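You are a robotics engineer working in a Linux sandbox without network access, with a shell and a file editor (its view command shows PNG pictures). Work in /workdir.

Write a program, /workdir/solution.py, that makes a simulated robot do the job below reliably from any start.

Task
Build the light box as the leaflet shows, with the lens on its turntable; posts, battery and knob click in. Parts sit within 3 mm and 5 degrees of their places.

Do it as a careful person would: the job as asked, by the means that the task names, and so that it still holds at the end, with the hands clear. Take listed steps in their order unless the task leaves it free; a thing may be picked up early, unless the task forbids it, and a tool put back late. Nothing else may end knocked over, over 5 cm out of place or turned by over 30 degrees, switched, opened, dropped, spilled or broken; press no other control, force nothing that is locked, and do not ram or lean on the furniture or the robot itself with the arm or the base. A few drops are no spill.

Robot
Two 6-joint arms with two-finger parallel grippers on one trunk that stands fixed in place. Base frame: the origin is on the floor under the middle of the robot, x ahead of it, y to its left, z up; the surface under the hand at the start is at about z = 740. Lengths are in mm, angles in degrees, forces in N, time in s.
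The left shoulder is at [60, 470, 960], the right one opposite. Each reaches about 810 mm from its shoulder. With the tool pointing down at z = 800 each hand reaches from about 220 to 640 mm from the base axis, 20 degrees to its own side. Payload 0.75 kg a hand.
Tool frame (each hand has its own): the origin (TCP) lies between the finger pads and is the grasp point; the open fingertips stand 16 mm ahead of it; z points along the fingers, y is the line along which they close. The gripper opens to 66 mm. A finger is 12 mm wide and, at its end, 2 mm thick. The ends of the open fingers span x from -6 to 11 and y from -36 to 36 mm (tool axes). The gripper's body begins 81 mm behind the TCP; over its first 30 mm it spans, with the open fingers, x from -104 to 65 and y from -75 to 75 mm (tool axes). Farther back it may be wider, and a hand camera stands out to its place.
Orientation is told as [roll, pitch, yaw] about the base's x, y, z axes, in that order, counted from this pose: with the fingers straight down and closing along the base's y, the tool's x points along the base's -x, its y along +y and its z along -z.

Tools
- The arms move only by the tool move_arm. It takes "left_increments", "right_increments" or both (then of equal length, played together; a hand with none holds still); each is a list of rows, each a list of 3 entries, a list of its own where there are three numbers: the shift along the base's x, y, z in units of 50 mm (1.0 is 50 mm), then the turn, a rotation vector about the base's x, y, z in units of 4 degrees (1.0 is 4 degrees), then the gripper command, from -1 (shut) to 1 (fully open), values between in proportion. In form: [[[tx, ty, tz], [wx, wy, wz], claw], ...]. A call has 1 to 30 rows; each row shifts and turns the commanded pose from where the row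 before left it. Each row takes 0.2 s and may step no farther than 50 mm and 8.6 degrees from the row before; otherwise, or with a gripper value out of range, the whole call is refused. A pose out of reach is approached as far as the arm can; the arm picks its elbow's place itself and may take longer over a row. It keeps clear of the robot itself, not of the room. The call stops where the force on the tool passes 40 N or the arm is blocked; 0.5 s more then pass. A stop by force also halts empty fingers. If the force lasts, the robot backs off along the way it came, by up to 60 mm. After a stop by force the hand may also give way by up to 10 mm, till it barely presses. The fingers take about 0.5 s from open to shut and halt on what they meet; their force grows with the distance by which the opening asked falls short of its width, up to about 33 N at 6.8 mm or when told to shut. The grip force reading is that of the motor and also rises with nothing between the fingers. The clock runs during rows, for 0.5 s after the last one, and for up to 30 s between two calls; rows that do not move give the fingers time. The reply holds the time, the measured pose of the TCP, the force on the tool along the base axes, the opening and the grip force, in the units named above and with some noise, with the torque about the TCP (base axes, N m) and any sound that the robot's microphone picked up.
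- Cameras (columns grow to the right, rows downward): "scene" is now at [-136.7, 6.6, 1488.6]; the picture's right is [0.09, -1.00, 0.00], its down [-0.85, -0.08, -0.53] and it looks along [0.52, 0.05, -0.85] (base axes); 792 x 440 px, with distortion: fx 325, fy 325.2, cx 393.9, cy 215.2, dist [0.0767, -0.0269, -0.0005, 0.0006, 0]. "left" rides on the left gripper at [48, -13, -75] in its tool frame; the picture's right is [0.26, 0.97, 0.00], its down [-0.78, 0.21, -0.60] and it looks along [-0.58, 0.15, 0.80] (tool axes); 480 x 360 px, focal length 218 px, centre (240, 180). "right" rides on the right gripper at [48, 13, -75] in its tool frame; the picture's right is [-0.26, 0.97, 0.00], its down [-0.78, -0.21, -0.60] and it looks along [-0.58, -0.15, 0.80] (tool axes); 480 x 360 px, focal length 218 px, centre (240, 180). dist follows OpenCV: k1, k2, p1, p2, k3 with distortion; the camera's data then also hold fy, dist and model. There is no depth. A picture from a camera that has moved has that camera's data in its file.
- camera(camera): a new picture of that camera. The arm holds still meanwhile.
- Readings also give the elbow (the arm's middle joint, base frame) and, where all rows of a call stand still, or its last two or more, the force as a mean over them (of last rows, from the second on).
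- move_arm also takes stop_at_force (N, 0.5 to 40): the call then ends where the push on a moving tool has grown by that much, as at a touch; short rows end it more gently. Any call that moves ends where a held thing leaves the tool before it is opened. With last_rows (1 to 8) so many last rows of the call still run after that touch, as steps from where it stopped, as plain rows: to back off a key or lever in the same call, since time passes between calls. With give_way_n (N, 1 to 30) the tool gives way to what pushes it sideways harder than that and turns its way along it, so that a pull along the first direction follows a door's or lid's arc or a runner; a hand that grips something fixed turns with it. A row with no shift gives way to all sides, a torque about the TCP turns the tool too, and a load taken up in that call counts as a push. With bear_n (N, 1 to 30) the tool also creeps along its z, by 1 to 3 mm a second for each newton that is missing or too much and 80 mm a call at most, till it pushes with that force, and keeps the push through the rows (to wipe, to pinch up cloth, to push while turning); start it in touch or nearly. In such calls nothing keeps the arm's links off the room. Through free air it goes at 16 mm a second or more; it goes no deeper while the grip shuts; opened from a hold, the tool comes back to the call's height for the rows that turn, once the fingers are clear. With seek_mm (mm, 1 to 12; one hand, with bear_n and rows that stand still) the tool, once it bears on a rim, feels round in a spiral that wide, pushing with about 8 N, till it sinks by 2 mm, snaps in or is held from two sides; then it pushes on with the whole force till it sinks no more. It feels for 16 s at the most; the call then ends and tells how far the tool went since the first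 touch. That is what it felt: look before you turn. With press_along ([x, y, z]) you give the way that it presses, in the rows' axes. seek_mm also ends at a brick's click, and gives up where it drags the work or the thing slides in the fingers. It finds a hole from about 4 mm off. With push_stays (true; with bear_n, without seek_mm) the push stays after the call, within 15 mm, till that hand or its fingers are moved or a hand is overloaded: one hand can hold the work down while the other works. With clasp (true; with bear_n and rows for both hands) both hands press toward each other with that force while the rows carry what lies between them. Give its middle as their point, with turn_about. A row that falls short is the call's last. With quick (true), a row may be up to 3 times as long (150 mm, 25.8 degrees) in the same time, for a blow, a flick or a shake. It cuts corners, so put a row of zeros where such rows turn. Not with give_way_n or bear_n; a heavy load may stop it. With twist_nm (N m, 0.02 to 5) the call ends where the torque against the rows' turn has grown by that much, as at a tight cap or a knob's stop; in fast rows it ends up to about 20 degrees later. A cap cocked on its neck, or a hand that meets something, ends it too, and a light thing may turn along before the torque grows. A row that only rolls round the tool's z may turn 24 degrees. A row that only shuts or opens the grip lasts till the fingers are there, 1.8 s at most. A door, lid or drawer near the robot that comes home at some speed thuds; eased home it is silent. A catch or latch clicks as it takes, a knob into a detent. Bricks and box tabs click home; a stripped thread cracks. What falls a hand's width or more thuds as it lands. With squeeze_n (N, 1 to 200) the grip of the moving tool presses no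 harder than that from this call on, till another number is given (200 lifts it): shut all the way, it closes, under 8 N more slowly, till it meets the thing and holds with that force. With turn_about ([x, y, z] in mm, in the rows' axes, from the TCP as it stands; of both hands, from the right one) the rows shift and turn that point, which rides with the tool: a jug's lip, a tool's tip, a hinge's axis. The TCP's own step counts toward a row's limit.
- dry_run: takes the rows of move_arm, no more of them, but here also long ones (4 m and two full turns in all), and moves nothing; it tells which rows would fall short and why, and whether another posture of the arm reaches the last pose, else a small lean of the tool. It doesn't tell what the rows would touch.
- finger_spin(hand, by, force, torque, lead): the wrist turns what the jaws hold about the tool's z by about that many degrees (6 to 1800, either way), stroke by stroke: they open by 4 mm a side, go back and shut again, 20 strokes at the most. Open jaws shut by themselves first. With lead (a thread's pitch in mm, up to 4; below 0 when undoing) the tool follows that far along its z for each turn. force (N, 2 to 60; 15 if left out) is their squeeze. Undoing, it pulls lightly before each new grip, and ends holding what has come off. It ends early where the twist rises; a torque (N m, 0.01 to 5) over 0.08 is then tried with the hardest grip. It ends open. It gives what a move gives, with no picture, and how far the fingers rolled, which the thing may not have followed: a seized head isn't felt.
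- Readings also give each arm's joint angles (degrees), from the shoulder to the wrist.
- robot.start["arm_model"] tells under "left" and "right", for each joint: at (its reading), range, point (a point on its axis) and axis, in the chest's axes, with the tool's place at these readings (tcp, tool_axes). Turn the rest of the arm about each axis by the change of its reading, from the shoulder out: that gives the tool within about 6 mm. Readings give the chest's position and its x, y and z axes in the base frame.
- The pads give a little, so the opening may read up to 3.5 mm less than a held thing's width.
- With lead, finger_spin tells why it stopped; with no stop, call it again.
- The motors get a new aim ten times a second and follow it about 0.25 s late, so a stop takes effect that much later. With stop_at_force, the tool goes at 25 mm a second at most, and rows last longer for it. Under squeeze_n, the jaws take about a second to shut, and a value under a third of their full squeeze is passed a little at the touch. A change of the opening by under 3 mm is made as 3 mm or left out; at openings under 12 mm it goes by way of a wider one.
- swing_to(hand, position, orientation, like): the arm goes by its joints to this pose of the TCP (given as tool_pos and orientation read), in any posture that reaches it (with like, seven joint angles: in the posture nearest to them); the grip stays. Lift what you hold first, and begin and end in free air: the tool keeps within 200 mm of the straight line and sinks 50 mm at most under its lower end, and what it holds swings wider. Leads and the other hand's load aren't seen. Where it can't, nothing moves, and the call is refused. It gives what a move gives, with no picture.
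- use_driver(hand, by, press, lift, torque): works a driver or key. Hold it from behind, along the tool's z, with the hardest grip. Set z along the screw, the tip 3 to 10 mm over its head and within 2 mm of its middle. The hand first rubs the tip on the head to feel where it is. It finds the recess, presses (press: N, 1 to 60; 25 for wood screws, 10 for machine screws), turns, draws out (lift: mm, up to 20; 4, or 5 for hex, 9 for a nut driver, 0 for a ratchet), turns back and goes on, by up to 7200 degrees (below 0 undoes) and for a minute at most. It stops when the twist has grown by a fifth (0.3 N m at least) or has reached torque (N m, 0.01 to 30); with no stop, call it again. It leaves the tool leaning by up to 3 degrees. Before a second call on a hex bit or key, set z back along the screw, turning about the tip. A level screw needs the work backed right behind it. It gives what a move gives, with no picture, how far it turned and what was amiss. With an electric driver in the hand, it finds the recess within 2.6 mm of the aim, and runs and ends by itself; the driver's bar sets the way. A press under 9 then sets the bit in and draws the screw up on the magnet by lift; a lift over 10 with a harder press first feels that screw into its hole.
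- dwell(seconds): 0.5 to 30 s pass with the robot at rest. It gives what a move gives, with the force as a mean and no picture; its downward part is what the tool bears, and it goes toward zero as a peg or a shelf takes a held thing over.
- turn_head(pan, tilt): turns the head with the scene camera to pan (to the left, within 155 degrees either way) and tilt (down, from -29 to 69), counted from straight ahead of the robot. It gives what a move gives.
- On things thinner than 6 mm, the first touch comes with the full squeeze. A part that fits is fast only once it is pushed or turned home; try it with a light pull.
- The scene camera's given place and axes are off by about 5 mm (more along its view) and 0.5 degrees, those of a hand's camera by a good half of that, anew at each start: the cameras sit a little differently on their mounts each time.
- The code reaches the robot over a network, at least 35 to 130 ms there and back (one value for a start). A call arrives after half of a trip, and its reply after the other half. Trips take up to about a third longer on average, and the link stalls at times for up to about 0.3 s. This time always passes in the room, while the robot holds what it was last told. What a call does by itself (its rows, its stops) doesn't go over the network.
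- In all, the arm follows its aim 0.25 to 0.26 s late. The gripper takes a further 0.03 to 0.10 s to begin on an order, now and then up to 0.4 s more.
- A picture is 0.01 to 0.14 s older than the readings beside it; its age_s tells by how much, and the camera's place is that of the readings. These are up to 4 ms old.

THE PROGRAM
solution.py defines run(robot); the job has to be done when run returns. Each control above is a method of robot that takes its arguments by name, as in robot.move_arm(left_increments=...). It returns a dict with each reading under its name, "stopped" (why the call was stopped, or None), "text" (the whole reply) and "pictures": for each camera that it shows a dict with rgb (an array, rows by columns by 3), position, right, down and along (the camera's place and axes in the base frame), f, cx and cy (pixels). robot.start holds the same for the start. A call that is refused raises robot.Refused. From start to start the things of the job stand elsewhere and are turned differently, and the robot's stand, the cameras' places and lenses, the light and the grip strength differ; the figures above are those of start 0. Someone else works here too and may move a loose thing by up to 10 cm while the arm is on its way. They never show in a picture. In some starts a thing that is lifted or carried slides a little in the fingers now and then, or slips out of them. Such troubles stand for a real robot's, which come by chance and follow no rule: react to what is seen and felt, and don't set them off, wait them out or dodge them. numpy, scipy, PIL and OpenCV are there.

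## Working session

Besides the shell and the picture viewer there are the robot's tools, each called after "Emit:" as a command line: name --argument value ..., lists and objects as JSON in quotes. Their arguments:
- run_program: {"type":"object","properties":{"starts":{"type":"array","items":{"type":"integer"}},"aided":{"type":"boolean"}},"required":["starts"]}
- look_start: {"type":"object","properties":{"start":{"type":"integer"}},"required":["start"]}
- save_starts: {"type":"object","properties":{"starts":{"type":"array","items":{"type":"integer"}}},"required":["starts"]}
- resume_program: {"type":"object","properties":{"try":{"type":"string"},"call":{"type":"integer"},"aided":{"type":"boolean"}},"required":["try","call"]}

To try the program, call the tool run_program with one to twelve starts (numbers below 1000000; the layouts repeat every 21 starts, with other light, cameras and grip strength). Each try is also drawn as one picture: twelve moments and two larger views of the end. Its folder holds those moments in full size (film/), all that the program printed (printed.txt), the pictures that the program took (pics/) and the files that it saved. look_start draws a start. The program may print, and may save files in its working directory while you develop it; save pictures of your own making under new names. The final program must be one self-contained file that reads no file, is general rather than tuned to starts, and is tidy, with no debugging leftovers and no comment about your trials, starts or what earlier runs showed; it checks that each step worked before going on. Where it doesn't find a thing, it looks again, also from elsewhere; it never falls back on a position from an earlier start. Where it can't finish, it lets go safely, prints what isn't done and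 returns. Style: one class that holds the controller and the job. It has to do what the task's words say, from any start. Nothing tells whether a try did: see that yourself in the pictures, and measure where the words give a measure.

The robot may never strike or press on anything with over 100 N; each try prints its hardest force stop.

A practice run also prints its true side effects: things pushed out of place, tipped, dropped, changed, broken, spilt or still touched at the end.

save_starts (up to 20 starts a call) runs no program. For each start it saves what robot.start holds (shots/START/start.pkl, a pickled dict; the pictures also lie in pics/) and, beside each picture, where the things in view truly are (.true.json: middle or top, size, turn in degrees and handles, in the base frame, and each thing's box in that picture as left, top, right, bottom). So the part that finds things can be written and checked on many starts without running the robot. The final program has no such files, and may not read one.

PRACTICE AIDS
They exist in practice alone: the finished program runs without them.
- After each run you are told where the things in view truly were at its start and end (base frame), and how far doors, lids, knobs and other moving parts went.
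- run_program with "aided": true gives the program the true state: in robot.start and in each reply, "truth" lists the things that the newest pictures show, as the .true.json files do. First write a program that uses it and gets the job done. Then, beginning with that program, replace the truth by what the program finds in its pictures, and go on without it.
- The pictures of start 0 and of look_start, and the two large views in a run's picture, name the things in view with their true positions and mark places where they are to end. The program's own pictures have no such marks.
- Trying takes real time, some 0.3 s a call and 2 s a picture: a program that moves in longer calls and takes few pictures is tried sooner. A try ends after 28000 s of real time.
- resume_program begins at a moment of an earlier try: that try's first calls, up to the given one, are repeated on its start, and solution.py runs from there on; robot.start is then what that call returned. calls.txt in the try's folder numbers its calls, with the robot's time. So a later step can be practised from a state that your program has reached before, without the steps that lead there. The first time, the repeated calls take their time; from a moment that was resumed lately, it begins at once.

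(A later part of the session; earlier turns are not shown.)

```bash
cd /workdir; cat > tab.py <<'E'
import json,pickle,sys
for s in map(int,sys.argv[1:]):
    th={}
    for c in ['scene','left','right']:
        try: d=json.load(open(f'shots/{s}/pics/000_{c}.true.json'))
        except Exception: continue
        for t in d['things']:
            th[(t['name'],tuple(t['centre']))]=t
    pan=[t for t in th.values() if t['name']=='backdrop panel'][0]
    dx,dy=pan['centre'][0]-60,pan['centre'][1]-200
    o='%d deck %d,%d y%d |'%(s,dx,dy,pan['yaw'])
    for k in sorted(th):
        t=th[k]; n=t['name']
        x,y=t['centre'][0]-dx,t['centre'][1]-dy
        if n=='light box deck' and x==0 and abs(y+22.5)<1: continue
        if n=='grooved post' and x==-105 and t['yaw']==-90: continue
        if 'panel' in n and x==60 and t['yaw']==0: continue
        o+=' %s(%d,%d,y%d%s)'%(n.split()[-1][:4],x,y,t['yaw'],',T%d'%t['tilt'] if t['tilt'] not in (0,90) else '')
    print(o)
E
python3 tab.py $(seq 0 19); python3 -c "
import pickle
for s in range(20):
    st=pickle.load(open(f'shots/{s}/start.pkl','rb')); p=st['pictures']
    print(s,st['left_tool_pos'],st['left_orientation'],st['right_tool_pos'],st['right_orientation'],p['scene']['position'],p['scene']['f'],p['left']['f'],p['right']['f'])
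"
```

```text
0 deck 440,-15 y0 | knob(152,-112,y3) batt(162,139,y178) bar(60,-365,y0) bar(60,-310,y0) lens(-124,-358,y-4) rail(60,-255,y-90) rail(60,-205,y-90) turn(-124,-230,y-123)
1 deck 490,-15 y0 | knob(123,164,y41) batt(181,-150,y55) bar(39,-415,y13,T9) bar(60,-310,y0) lens(-135,-331,y-68) rail(60,-255,y-90) rail(60,-205,y-90) turn(-177,-107,y-176,T14)
2 deck 490,-65 y0 | knob(155,113,y-162) batt(154,17,y-18) bar(60,-365,y0) bar(74,-324,y179) lens(-125,-318,y-2) rail(60,-255,y-90) rail(60,-205,y-90) turn(-170,-205,y-148,T20)
3 deck 490,-115 y0 | knob(180,-112,y-121) batt(173,-39,y-6) bar(60,-365,y0) bar(100,-293,y-179) lens(-122,-330,y69) rail(60,-255,y-90) rail(60,-205,y-90) turn(-176,9,y-110,T15)
4 deck 490,35 y0 | batt(151,1,y-170) bar(32,-311,y179) bar(120,-389,y-177) boar(20,0,y-90) lens(-94,-385,y37) rail(60,-205,y-90) rail(66,-242,y93) turn(-175,-149,y103,T15)
5 deck 440,35 y0 | knob(149,-16,y-51) batt(168,-118,y-110) bar(60,-310,y0) bar(78,-388,y19) lens(-125,-391,y-56) rail(60,-255,y-90) rail(60,-205,y-90) turn(-143,-266,y139)
6 deck 490,-115 y0 | knob(184,35,y26) batt(64,150,y82) bar(60,-365,y0) bar(109,-319,y-3) lens(-132,-311,y2) rail(60,-255,y-90) rail(60,-205,y-90) turn(-166,-230,y-148,T26)
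7 deck 540,-15 y0 | knob(164,166,y-156) batt(154,-144,y137) bar(60,-365,y0) bar(60,-310,y0) lens(-130,-346,y75) rail(60,-205,y-90) rail(76,-255,y99) turn(-137,-248,y62)
8 deck 440,-115 y0 | knob(193,224,y-116) batt(145,-40,y-106) bar(60,-310,y0) bar(72,-368,y-1) boar(20,0,y-90) lens(-96,-364,y72) rail(60,-255,y-90) rail(60,-205,y-90) turn(-138,-218,y-37)
9 deck 490,-65 y0 | knob(179,256,y117) batt(77,155,y178) bar(-4,-415,y-33) bar(60,-310,y0) lens(-105,-285,y0) rail(60,-255,y-90) rail(60,-205,y-90) turn(-177,-143,y-89,T14)
10 deck 540,-65 y0 | batt(169,-103,y-156) bar(60,-365,y0) bar(60,-310,y0) boar(20,0,y-90) lens(-93,-276,y150) rail(60,-255,y-90) rail(60,-205,y-90) turn(-139,-376,y155)
11 deck 490,-65 y0 | knob(217,-237,y-64) batt(155,-64,y6) bar(60,-365,y0) bar(60,-310,y0) lens(-105,-300,y-90) rail(60,-255,y-90) rail(60,-205,y-90) turn(-167,-180,y173,T23)
12 deck 440,-115 y0 | knob(190,-134,y-101) batt(180,-30,y-108) bar(60,-365,y0) bar(60,-310,y0) lens(-108,-378,y-64) rail(60,-205,y-90) rail(65,-421,y96) turn(-151,-219,y-42)
13 deck 490,-65 y0 | knob(70,154,y-167) batt(164,102,y-87) bar(-79,-396,y7) bar(60,-310,y0) lens(-105,-300,y-90) rail(60,-255,y-90) rail(60,-205,y-90) turn(-169,-151,y-98,T20)
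14 deck 540,-15 y0 | knob(83,137,y-112) batt(150,105,y173) bar(60,-365,y0) bar(60,-310,y0) lens(-105,-300,y-90) rail(60,-205,y-90) rail(87,-263,y-84) turn(-176,-8,y64,T15)
15 deck 490,-65 y0 | knob(135,146,y-180) batt(168,-131,y122) bar(60,-365,y0) bar(60,-310,y0) lens(-109,-387,y173) rail(60,-255,y-90) rail(60,-205,y-90) turn(-173,-42,y-163,T17)
16 deck 540,-15 y0 | knob(147,107,y-148) batt(157,-117,y90) bar(60,-310,y0) bar(102,-387,y-23) lens(-123,-310,y118) rail(60,-255,y-90) rail(60,-205,y-90) turn(-178,-56,y-167,T14)
17 deck 440,-165 y0 | knob(104,153,y-97) batt(154,-111,y13) bar(-77,-394,y172) bar(60,-310,y0) lens(-105,-300,y-90) rail(60,-255,y-90) rail(60,-205,y-90) turn(-105,-215,y-90)
18 deck 440,-15 y0 | knob(140,-6,y165) batt(166,140,y-107) bar(60,-310,y0) bar(111,-361,y-2) lens(-109,-371,y41) rail(60,-255,y-90) rail(60,-205,y-90) turn(-153,-267,y-45)
19 deck 540,-65 y0 | batt(163,-147,y156) bar(60,-365,y0) bar(60,-310,y0) boar(20,0,y-90) lens(-91,-395,y-1) rail(60,-255,y-90) rail(60,-205,y-90) turn(-172,-259,y86,T17)
0 [364.1, 205.0, 1043.0] [0.6, 0.6, -0.1] [331.0, -121.0, 1017.3] [-0.7, 0.5, 0.2] [-136.7    6.6 1488.6] 325.0 217.8 217.8
1 [408.2, 206.4, 994.7] [0.6, 0.8, -0.2] [325.2, -136.4, 1011.4] [-0.6, 0.6, 0.3] [-128.9    5.  1497.9] 318.6 217.8 217.8
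2 [329.6, 126.4, 1027.9] [0.8, 0.6, -0.1] [440.2, -286.4, 1023.7] [-0.4, 0.8, -0.1] [-124.3   14.4 1506.8] 321.8 217.8 217.8
3 [332.5, 120.0, 1023.7] [0.7, 0.4, -0.2] [412.8, -283.0, 1021.7] [-0.5, 0.7, 0.2] [-125.5   -8.2 1499. ] 317.0 217.8 217.8
4 [370.5, 192.6, 1029.0] [0.7, 0.7, -0.2] [343.3, -77.9, 988.2] [-0.8, 0.5, 0.3] [-127.1   -3.  1500.4] 346.6 217.8 217.8
5 [362.8, 206.5, 1013.5] [0.6, 0.6, -0.2] [275.2, -84.6, 967.5] [-0.7, 0.4, 0.2] [-1.2480e+02  5.0000e-01  1.5038e+03] 365.9 217.8 217.8
6 [339.2, 96.7, 1037.7] [0.8, 0.5, -0.2] [451.8, -353.4, 1040.6] [-0.3, 0.9, 0.1] [-130.6  -30.8 1504.2] 306.4 217.8 217.8
7 [321.4, 722.4, 1073.2] [-1.1, 1.2, 0.2] [312.8, -164.0, 1095.0] [-0.6, 0.6, 0.3] [-121.    -2.  1510.6] 272.5 217.8 217.8
8 [346.2, 64.5, 997.2] [0.7, 0.6, -0.3] [407.3, -338.9, 1067.5] [-0.2, 0.7, 0.1] [-125.5   -9.9 1503.7] 286.2 217.8 217.8
9 [330.1, 125.5, 1056.3] [0.6, 0.6, -0.2] [329.5, -125.4, 1027.7] [-0.7, 0.6, 0.2] [-125.7  -29.4 1511.5] 272.9 217.8 217.8
10 [353.6, 682.4, 1017.2] [-0.9, 1.3, 0.2] [429.5, -269.5, 994.8] [-0.5, 0.8, 0.1] [-125.   -25.4 1510.2] 324.0 217.8 217.8
11 [342.1, 84.7, 966.9] [0.7, 0.6, -0.3] [356.1, -218.3, 1051.0] [-0.6, 0.6, 0.2] [-140.8  -20.2 1487.3] 283.0 217.8 217.8
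12 [286.4, 29.6, 1035.1] [0.9, 0.5, -0.2] [377.9, -272.5, 1013.3] [-0.5, 0.7, 0.1] [-122.8    3.1 1507.2] 321.6 217.8 217.8
13 [322.6, 144.5, 1055.5] [0.6, 0.5, -0.2] [366.9, -198.9, 998.9] [-0.7, 0.6, 0.2] [-134.    -0.  1491.3] 293.3 217.8 217.8
14 [358.2, 214.8, 1061.3] [0.5, 0.6, -0.2] [342.8, -82.7, 1028.4] [-0.7, 0.6, 0.3] [-120.2  -10.6 1506.5] 304.4 217.8 217.8
15 [328.6, 128.7, 1016.5] [0.7, 0.6, -0.2] [312.0, -165.4, 1068.2] [-0.7, 0.5, 0.2] [-122.8    6.9 1507.6] 271.5 217.8 217.8
16 [326.1, 136.2, 1031.7] [0.8, 0.6, -0.2] [279.7, -69.3, 1051.0] [-0.8, 0.5, 0.2] [-121.3  -10.2 1511.1] 337.9 217.8 217.8
17 [351.0, 27.6, 1004.8] [0.9, 0.6, -0.3] [389.4, -308.0, 1044.7] [-0.4, 0.7, 0.1] [-128.4  -27.  1505.2] 300.0 217.8 217.8
18 [322.2, 720.9, 1070.9] [-1.2, 1.2, 0.1] [275.9, -83.7, 1066.9] [-0.8, 0.4, 0.3] [-136.     2.4 1489.2] 348.2 217.8 217.8
19 [345.4, 693.2, 1018.1] [-0.9, 1.3, 0.1] [378.1, -174.9, 990.5] [-0.6, 0.6, 0.2] [-138.5  -19.2 1489.3] 357.7 217.8 217.8
```

Emit:
save_starts --starts '[20,21,22,23,42]'

```text
shots/20: start.pkl, pics/000_scene.true.json, pics/000_right.true.json, pics/000_left.true.json
shots/21: start.pkl, pics/000_scene.true.json, pics/000_right.true.json, pics/000_left.true.json
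shots/22: start.pkl, pics/000_scene.true.json, pics/000_right.true.json, pics/000_left.true.json
shots/23: start.pkl, pics/000_scene.true.json, pics/000_right.true.json, pics/000_left.true.json
shots/42: start.pkl, pics/000_scene.true.json, pics/000_right.true.json, pics/000_left.true.json
```

```bash
cd /workdir; python3 tab.py 20 21 22 23 42; mkdir -p dev; cat > dev/base.py <<'E'
import numpy as np, pickle, time
from scipy.spatial.transform import Rotation as Rot
R0=np.diag([-1.,1.,-1.])
def rpy(o): return Rot.from_euler('xyz',o,degrees=True).as_matrix()@R0
def torpy(R): return Rot.from_matrix(R@R0).as_euler('xyz',degrees=True)
class B:
    def __init__(s,robot):
        s.r=robot; s.last=robot.start; s.log=[]
        s.cmd={h:[np.array(s.last[h+'_tool_pos'],float),rpy(s.last[h+'_orientation'])] for h in('left','right')}
        s.claw={'left':1.,'right':1.}
    def pose(s,h): return np.array(s.last[h+'_tool_pos'],float),rpy(s.last[h+'_orientation'])
    def rows(s,h,p,R,step=30,rstep=6,claw=None):
        p0,Ra=s.cmd[h]; d=np.array(p,float)-p0; w=np.degrees(Rot.from_matrix(R@Ra.T).as_rotvec())
        n=int(max(1,np.ceil(np.linalg.norm(d)/step),np.ceil(np.linalg.norm(w)/rstep)))
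        if claw is not None: s.claw[h]=claw
        return [[list(d/n/50),list(w/n/4),s.claw[h]] for _ in range(n)]
    def go(s,h,p,R,step=30,rstep=6,claw=None,still=0,**kw):
        rows=s.rows(h,p,R,step,rstep,claw)+[[[0,0,0],[0,0,0],s.claw[h]]]*still
        for i in range(0,len(rows),30):
            s.last=s.r.move_arm(**{h+'_increments':rows[i:i+30]},**kw)
            if s.last['stopped']: print('STOP',s.last['stopped']); break
        s.cmd[h]=[np.array(p,float),R]
        print(h,'cmd',np.round(p,1),np.round(torpy(R),1),'got',s.last[h+'_tool_pos'],s.last[h+'_orientation'],'F',s.last[h+'_contact_force'],'gap',s.last[h+'_finger_gap'],'t',s.last['t'])
        return s.last
    def shot(s,c,tag=''):
        r=s.r.camera(camera=c); s.log.append((tag,c,r)); return r
    def save(s): pickle.dump(s.log,open('log.pkl','wb'))
E
cat > dev/e1.py <<'E'
def run(robot):
    b=B(robot)
    r=b.go('left',[300,420,1050],rpy([0,0,0]))
    print(r['text']); print(r.keys(), r['pictures'].keys())
    r=b.go('right',[300,-420,1050],rpy([0,0,0]))
    r=robot.turn_head(pan=0,tilt=45); print(r['text'])
    r=b.shot('scene'); print(r['text']); print(r.keys())
    for (x,y,z,p) in [(450,-20,1000,-30),(560,-80,990,-35),(560,40,990,-35),(590,40,920,-35),(590,-80,920,-35),(590,-80,850,-35),(590,30,850,-35)]:
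        b.go('right',[x,y,z],rpy([0,p,0]))
        b.shot('right')
    b.go('right',[450,-100,1000],rpy([0,0,0]))
    for (x,y,z,p) in [(440,-15,920,30),(440,-150,860,30),(500,-260,880,30),(340,-300,880,30)]:
        b.go('right',[x,y,z],rpy([0,p,0]))
        b.shot('right')
    b.go('right',[300,-420,1050],rpy([0,0,0]))
    for (x,y,z,p) in [(335,240,1000,30),(500,240,1000,30),(335,200,980,0),(600,110,960,20)]:
        b.go('left',[x,y,z],rpy([0,p,0]))
        b.shot('left')
    b.save()
E
cat dev/base.py dev/e1.py > solution.py
```

```text
20 deck 490,-165 y0 | knob(211,-228,y42,T26) batt(138,128,y-154) bar(60,-365,y0) bar(60,-310,y0) lens(-95,-373,y-149) rail(60,-255,y-90) rail(147,-119,y-180) turn(-170,-133,y131,T19)
21 deck 440,-15 y0 | knob(152,-112,y3) batt(162,139,y178) bar(60,-365,y0) bar(60,-310,y0) boar(20,0,y-90) lens(-124,-358,y-4) rail(60,-255,y-90) rail(60,-205,y-90) turn(-124,-230,y-123)
22 deck 490,-15 y0 | knob(123,164,y41) batt(181,-150,y55) bar(39,-415,y13,T9) bar(60,-310,y0) lens(-135,-331,y-68) rail(60,-255,y-90) rail(60,-205,y-90) turn(-177,-107,y-176,T14)
23 deck 490,-65 y0 | knob(155,113,y-162) batt(154,17,y-18) bar(60,-365,y0) bar(74,-324,y179) lens(-125,-318,y-2) rail(60,-255,y-90) rail(60,-205,y-90) turn(-170,-205,y-148,T20)
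42 deck 440,-15 y0 | knob(152,-112,y3) batt(162,139,y178) bar(60,-365,y0) bar(60,-310,y0) lens(-124,-358,y-4) rail(60,-255,y-90) rail(60,-205,y-90) turn(-124,-230,y-123)
```

Emit:
run_program --starts '[0]' --aided true

```text
start 0: the program ran to its end; ended at 37 s after 36 calls; force stops 0; side effects: none; picture: runs/004_start0/film.png
truly, at the start (base frame, mm): backdrop panel middle [500.0, 185.0, 819.0], turned 0.0 degrees; diffuser panel middle [500.0, 245.0, 819.0], turned 0.0 degrees; diffuser panel middle [500.0, 305.0, 819.0], turned 0.0 degrees; turntable middle [316.0, -245.0, 760.0], turned -123.0 degrees; red ringed lens middle [316.0, -373.0, 771.0], turned -4.0 degrees; top rail middle [500.0, -220.0, 759.0], turned -90.0 degrees; light bar middle [500.0, -325.0, 754.0], turned 0.0 degrees; top rail middle [500.0, -270.0, 759.0], turned -90.0 degrees; light bar middle [500.0, -380.0, 754.0], turned 0.0 degrees; grooved post middle [335.0, 150.0, 833.0], turned -90.0 degrees; grooved post middle [335.0, 210.0, 833.0], turned -90.0 degrees; grooved post middle [335.0, 270.0, 833.0], turned -90.0 degrees; grooved post middle [335.0, 330.0, 833.0], turned -90.0 degrees; lamp battery middle [602.0, 124.0, 761.0], turned 178.0 degrees; dimmer knob middle [592.0, -127.0, 757.0], turned 3.0 degrees; light box deck middle [440.0, -38.0, 764.0], turned -90.0 degrees
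truly, at the end (base frame, mm): backdrop panel middle [500.0, 185.0, 819.0], turned 0.0 degrees; diffuser panel middle [500.0, 245.0, 819.0], turned 0.0 degrees; diffuser panel middle [500.0, 305.0, 819.0], turned 0.0 degrees; turntable middle [316.0, -245.0, 760.0], turned -123.0 degrees; red ringed lens middle [316.0, -373.0, 771.0], turned -4.0 degrees; top rail middle [500.0, -220.0, 759.0], turned -90.0 degrees; light bar middle [500.0, -325.0, 754.0], turned 0.0 degrees; top rail middle [500.0, -270.0, 759.0], turned -90.0 degrees; light bar middle [500.0, -380.0, 754.0], turned 0.0 degrees; grooved post middle [335.0, 150.0, 833.0], turned -90.0 degrees; grooved post middle [335.0, 210.0, 833.0], turned -90.0 degrees; grooved post middle [335.0, 270.0, 833.0], turned -90.0 degrees; grooved post middle [335.0, 330.0, 833.0], turned -90.0 degrees; lamp battery middle [602.0, 124.0, 761.0], turned 178.0 degrees; dimmer knob middle [592.0, -127.0, 757.0], turned 3.0 degrees; light box work board middle [460.0, -15.0, 759.0], turned -90.0 degrees
 -419.3, 1053.8]
right_orientation: [0.6, 0.1, 0.0]
right_contact_force: [2.5, 0.8, 1.9]
right_torque: [-0.07, 0.09, -0.05]
right_finger_gap: 66.0
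right_grip_force: 0.0
right_joint angles: [11.4, -21.2, 0.0, 112.7, 0.6, 88.6, 11.3]
right_elbow: [8.1, -480.1, 1261.0]
chest position: [-0.1, 0.1, 959.9]
chest axes: [[1.0, 0.0, 0.0], [0.0, 1.0, 0.0], [0.0, 0.0, 1.0]]
head pan, tilt: [0.0, 44.9]
taken
dict_keys(['stopped', 'text', 'taken', 'truth', 'pictures'])
right cmd [ 450  -20 1000] [  0. -30.   0.] got [447.5, -20.2, 998.1] [0.1, -29.6, 0.2] F [-4.8, -5.9, -2.9] gap 66.0 t 9.9
right cmd [560 -80 990] [  0. -35.   0.] got [560.0, -81.9, 989.6] [0.2, -34.9, 0.0] F [-2.1, -1.7, 1.3] gap 66.0 t 11.5
right cmd [560  40 990] [  0. -35.   0.] got [557.7, -40.8, 987.5] [0.2, -34.9, 0.7] F [-4.0, -3.9, -0.6] gap 66.0 t 12.6
right cmd [590  40 920] [  0. -35.   0.] got [587.1, -43.7, 915.9] [0.0, -34.7, 0.4] F [-3.7, -3.6, 0.6] gap 66.0 t 13.8
right cmd [590 -80 920] [  0. -35.   0.] got [586.2, -164.7, 904.0] [-0.3, -33.6, 0.2] F [7.9, 4.0, -2.0] gap 66.0 t 15.3
right cmd [590 -80 850] [  0. -35.   0.] got [586.9, -163.7, 853.9] [0.8, -35.1, 0.0] F [1.0, 0.4, 1.9] gap 66.0 t 16.5
right cmd [590  30 850] [  0. -35.   0.] got [584.7, -54.2, 846.5] [0.3, -34.8, 0.5] F [-7.0, -5.0, 1.0] gap 66.0 t 17.9
right cmd [ 450 -100 1000] [0. 0. 0.] got [451.6, -180.2, 991.2] [-0.1, 0.5, -0.2] F [6.3, 4.7, 0.6] gap 66.0 t 20.4
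right cmd [440 -15 920] [ 0. 30.  0.] got [440.1, -113.3, 933.3] [0.1, 24.9, -0.5] F [-4.0, -4.0, -0.5] gap 66.0 t 21.9
right cmd [ 440 -150  860] [ 0. 30.  0.] got [436.4, -247.9, 864.8] [-0.2, 26.4, -0.8] F [7.3, 3.8, -1.5] gap 66.0 t 23.6
right cmd [ 500 -260  880] [ 0. 30.  0.] got [497.0, -357.2, 894.4] [0.7, 25.1, -0.4] F [-6.5, -1.6, 0.4] gap 66.0 t 25.2
right cmd [ 340 -300  880] [ 0. 30.  0.] got [338.3, -396.2, 892.8] [0.6, 25.9, -0.2] F [4.3, 1.3, -1.6] gap 66.0 t 27.2
right cmd [ 300 -420 1050] [0. 0. 0.] got [298.6, -517.2, 1061.5] [1.2, -4.2, -0.3] F [1.2, 0.3, -2.3] gap 66.0 t 29.4
left cmd [ 335  240 1000] [ 0. 30.  0.] got [334.3, 243.6, 1001.7] [0.2, 29.6, 0.2] F [-5.0, 3.2, -0.9] gap 66.0 t 31.4
left cmd [ 500  240 1000] [ 0. 30.  0.] got [463.4, 241.6, 999.5] [0.0, 30.1, 0.4] F [-9.0, 4.0, -2.8] gap 66.0 t 33.0
left cmd [335 200 980] [0. 0. 0.] got [298.2, 199.8, 978.8] [0.2, 0.6, -0.2] F [3.7, -4.3, 0.4] gap 66.0 t 34.7
left cmd [600 110 960] [ 0. 20.  0.] got [478.5, 138.5, 964.4] [0.2, 13.6, 0.2] F [-4.5, 3.6, -0.7] gap 66.0 t 36.8
```

```bash
cd /workdir; ls runs/004_start0 runs/004_start0/pics | head -70; head -60 runs/004_start0/printed.txt; head -c 2500 runs/004_start0/calls.txt
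```

```text
runs/004_start0:
calls.txt
film
film.png
log.pkl
pics
printed.txt
solution.py

runs/004_start0/pics:
000_left.json
000_left.png
000_right.json
000_right.png
000_scene.json
000_scene.png
005_scene.json
005_scene.png
007_right.json
007_right.png
010_right.json
010_right.png
012_right.json
012_right.png
014_right.json
014_right.png
016_right.json
016_right.png
018_right.json
018_right.png
021_right.json
021_right.png
025_right.json
025_right.png
027_right.json
027_right.png
029_right.json
029_right.png
032_right.json
032_right.png
035_left.json
035_left.png
038_left.json
038_left.png
040_left.json
040_left.png
042_left.json
042_left.png
left cmd [ 300  420 1050] [0. 0. 0.] got [303.7, 419.2, 1053.9] [-0.3, 0.0, 0.1] F [3.7, -1.1, 1.2] gap 66.0 t 2.2
t: 2.2
left_tool_pos: [303.7, 419.2, 1053.9]
left_orientation: [-0.3, 0.0, 0.1]
left_contact_force: [3.7, -1.1, 1.2]
left_torque: [0.0, -0.17, 0.0]
left_finger_gap: 66.0
left_grip_force: 0.1
left_joint angles: [11.5, -20.9, 0.0, 112.4, 0.3, 88.4, 11.5]
left_elbow: [9.9, 480.0, 1262.1]
right_tool_pos: [331.2, -120.8, 1017.2]
right_orientation: [-0.6, 0.4, 0.2]
right_contact_force: [0.5, 0.0, 0.7]
right_torque: [-0.1, 0.06, 0.01]
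right_finger_gap: 66.0
right_grip_force: 0.1
right_joint angles: [52.2, 17.1, 0.0, 75.3, 0.0, 88.4, 52.0]
right_elbow: [149.0, -355.0, 1229.0]
left joints allow a turn about the tool's z of: [180.0, -160.0]
chest position: [-0.1, 0.1, 959.9]
chest axes: [[1.0, 0.0, 0.0], [0.0, 1.0, 0.0], [0.0, 0.0, 1.0]]
head pan, tilt: [5.4, 58.2]
dict_keys(['stopped', 'text', 't', 'left_tool_pos', 'left_orientation', 'left_contact_force', 'left_torque', 'left_finger_gap', 'left_grip_force', 'left_joint angles', 'left_elbow', 'right_tool_pos', 'right_orientation', 'right_contact_force', 'right_torque', 'right_finger_gap', 'right_grip_force', 'right_joint angles', 'right_elbow', "left joints allow a turn about the tool's z of", 'chest position', 'chest axes', 'head pan, tilt', 'truth', 'pictures']) dict_keys([])
right cmd [ 300 -420 1050] [0. 0. 0.] got [302.3, -418.9, 1054.1] [0.4, 0.0, 0.1] F [3.8, 1.4, 1.4] gap 66.0 t 5.1
t: 6.3
left_tool_pos: [302.2, 419.8, 1053.1]
left_orientation: [-0.3, 0.1, 0.1]
left_contact_force: [3.1, -0.9, 1.1]
left_torque: [-0.01, -0.1, 0.01]
left_finger_gap: 66.0
left_grip_force: 0.1
left_joint angles: [11.4, -21.1, 0.0, 112.7, 0.4, 88.5, 11.5]
left_elbow: [9.0, 480.0, 1261.0]
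right_tool_pos: [301.6, -419.3, 1053.8]
right_orientation: [0.6, 0.1, 0.0]
right_contact_force: [2.5, 0.8, 1.9]
right_torque: [-0.07, 0.09, -0.05]
right_finger_gap: 66.0
right_grip_force: 0.0
right_joint angles: [11.4, -21.2, 0.0, 112.7, 0.6, 88.6, 11.3]
right_elbow: [8.1, -480.1, 1261.0]
chest position: [-0.1, 0.1, 959.9]
chest axes: [[1.0, 0.0, 0.0], [0.0, 1.0, 0.0], [0.0, 0.0, 1.0]]
head pan, tilt: [0.0, 44.9]
taken
dict_keys(['stopped', 'text', 'taken', 'truth', 'pictures'])
right cmd [ 450  -20 1000] [  0. -30.   0.] got [447.5, -20.2, 998.1] [0.1, -29.6, 0.2] F [-4.8, -5.9, -2.9] gap 66.0 t 9.9
right cmd [560 -80 990] [  0. -35.   0.] got [560.0, -81.9, 989.6] [0.2, -34.9, 0.0] F [-2.1, -1.7, 1.3] gap 66.0 t 11.5
right cmd [560  40 990] [  0. -35.   0.] got [557.7, -40.8, 987.5] [0.2, -34.9, 0.7] F [-4.0, -3.9, -0.6] gap 66.0 t 12.6
right cmd [590  40 920] [  0. -35.   0.] got [587.1, -43.7, 915.9] [0.0, -34.7, 0.4] F [-3.7, -3.6, 0.6] gap 66.0 t 13.8
right cmd [590 -80 920] [  0. -35.   0.] got [586.2, -164.7, 904.0] [-0.3, -33.6, 0.2] F [7.9, 4.0, -2.0] gap 66.0 t 15.3
right cmd [590 -80 850] [  0. -35.   0.] got [586.9, -163.7, 853.9] [0.8, -35.1, 0.0] F [1.0, 0.4, 1.9] gap 66.0 t 16.5
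right cmd [590  30 850] [  0. -35.   0.] got [584.7, -54.2, 846.5] [0.3, -34.8, 0.5] F [-7.0, -5.0, 1.0] gap 66.0 t 17.9
right cmd [ 450 -100 1000] [0. 0. 0.] got [451.6, -180.2, 991.2] [-0.1, 0.5, -0.2] F [6.3, 4.7, 0.6] gap 66.0 t 20.4
right cmd [440 -15 920] [ 0. 30.  0.] got [440.1, -113.3, 933.3] [0.1, 24.9, -0.5] F [-4.0, -4.0, -0.5] gap 66.0 t 21.9
right cmd [ 440 -150  860] [ 0. 30.  0.] got [436.4, -247.9, 864.8] [-0.2, 26.4, -0.8] F [7.3, 3.8, -1.5] gap 66.0 t 23.6
right cmd [ 500 -260  880] [ 0. 30.  0.] got [497.0, -357.2, 894.4] [0.7, 25.1, -0.4] F [-6.5, -1.6, 0.4] gap 66.0 t 25.2
right cmd [ 340 -300  880] [ 0. 30.  0.] got [338.3, -396.2, 892.8] [0.6, 25.9, -0.2] F [4.3, 1.3, -1.6] gap 66.0 t 27.2
right cmd [ 300 -420 1050] [0. 0. 0.] got [298.6, -517.2, 1061.5] [1.2, -4.2, -0.3] F [1.2, 0.3, -2.3] gap 66.0 t 29.4
left cmd [ 335  240 1000] [ 0. 30.  0.] got [334.3, 243.6, 1001.7] [0.2, 29.6, 0.2] F [-5.0, 3.2, -0.9] gap 66.0 t 31.4
1 2.2 s move_arm
2 5.1 s move_arm
3 6.3 s turn_head
4 6.3 s camera
5 9.9 s move_arm
6 9.9 s camera
7 11.5 s move_arm
8 11.6 s camera
9 12.6 s move_arm
10 12.6 s camera
11 13.8 s move_arm
12 13.8 s camera
13 15.3 s move_arm
14 15.3 s camera
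15 16.5 s move_arm
16 16.5 s camera
17 17.9 s move_arm
18 17.9 s camera
19 20.4 s move_arm
20 21.9 s move_arm
21 22.0 s camera
22 23.6 s move_arm
23 23.6 s camera
24 25.2 s move_arm
25 25.4 s camera
26 27.2 s move_arm
27 27.2 s camera
28 29.4 s move_arm
29 31.4 s move_arm
30 31.4 s camera
31 33.0 s move_arm
32 33.0 s camera
33 34.7 s move_arm
34 34.8 s camera
35 36.8 s move_arm
36 36.9 s camera
```

View /workdir/runs/004_start0/film.png

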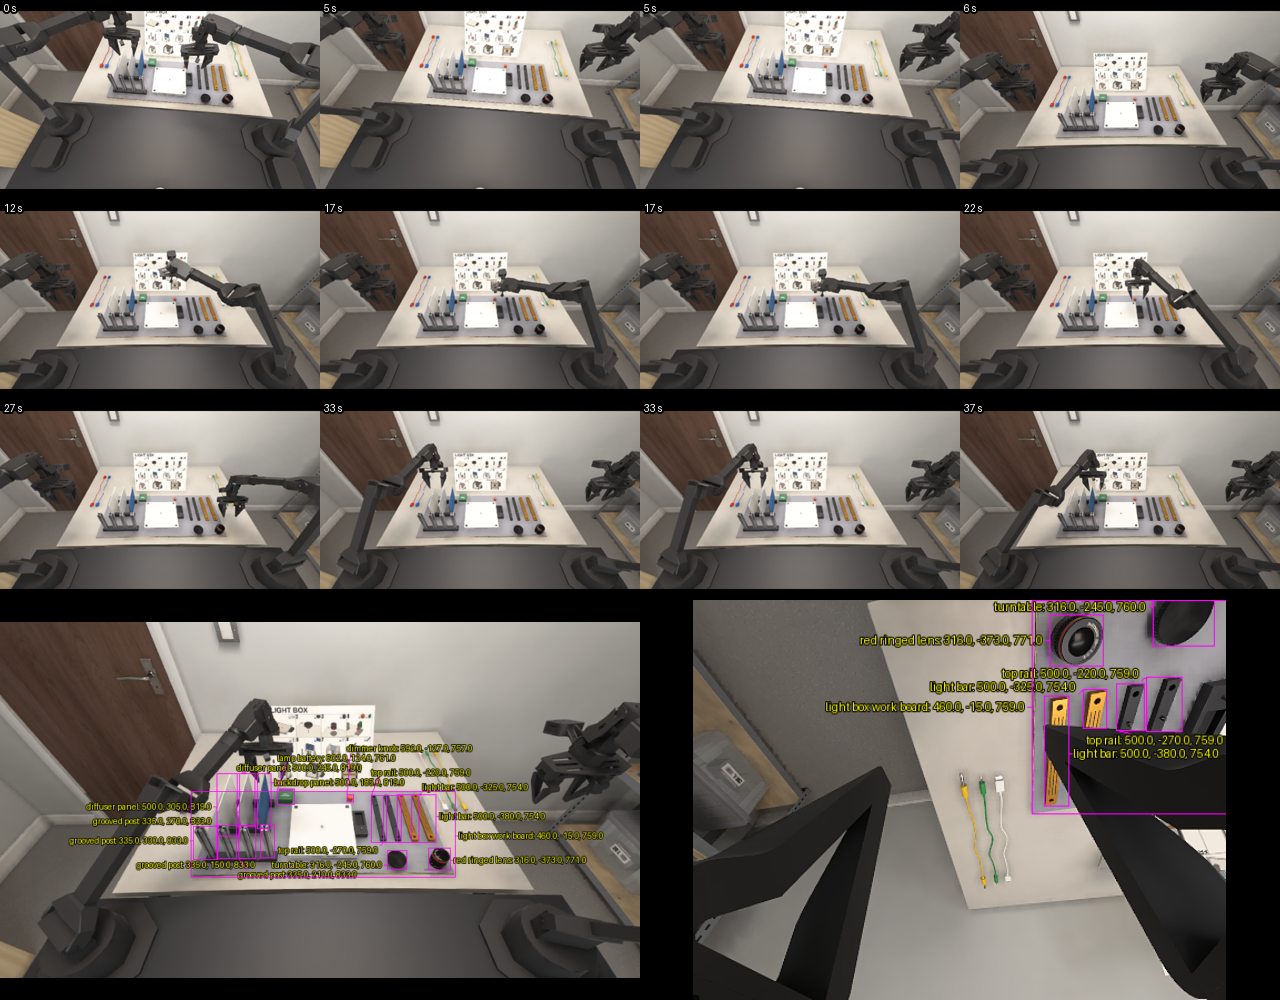

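```bash
cd /workdir; cat > sheet.py <<'E'
import sys,cv2,numpy as np,os
# sheet.py out scale cols [-r] files
a=sys.argv[1:]; out=a[0]; sc=float(a[1]); cols=int(a[2]); a=a[3:]
rot=False
if a[0]=='-r': rot=True; a=a[1:]
ims=[]
for f in a:
    im=cv2.imread(f)
    if rot: im=im[::-1,::-1].copy()
    im=cv2.resize(im,None,fx=sc,fy=sc,interpolation=cv2.INTER_CUBIC if sc>1 else cv2.INTER_AREA)
    cv2.putText(im,os.path.basename(f)[:-4],(4,16),0,0.55,(0,255,255),1); ims.append(im)
H=max(i.shape[0] for i in ims); W=max(i.shape[1] for i in ims)
ims=[cv2.copyMakeBorder(i,0,H-i.shape[0],0,W-i.shape[1],0) for i in ims]
while len(ims)%cols: ims.append(ims[0]*0)
cv2.imwrite(out,np.vstack([np.hstack(ims[i:i+cols]) for i in range(0,len(ims),cols)]))
E
P=runs/004_start0/pics; python3 sheet.py pics/a.png 2 2 -r $P/010_right.png $P/014_right.png $P/016_right.png $P/021_right.png; python3 sheet.py pics/b.png 2 2 -r $P/025_right.png $P/027_right.png $P/029_right.png $P/032_right.png;  python3 sheet.py pics/c.png 2 2 -r $P/035_left.png $P/038_left.png $P/040_left.png $P/042_left.png
```

```text
(no output)
```

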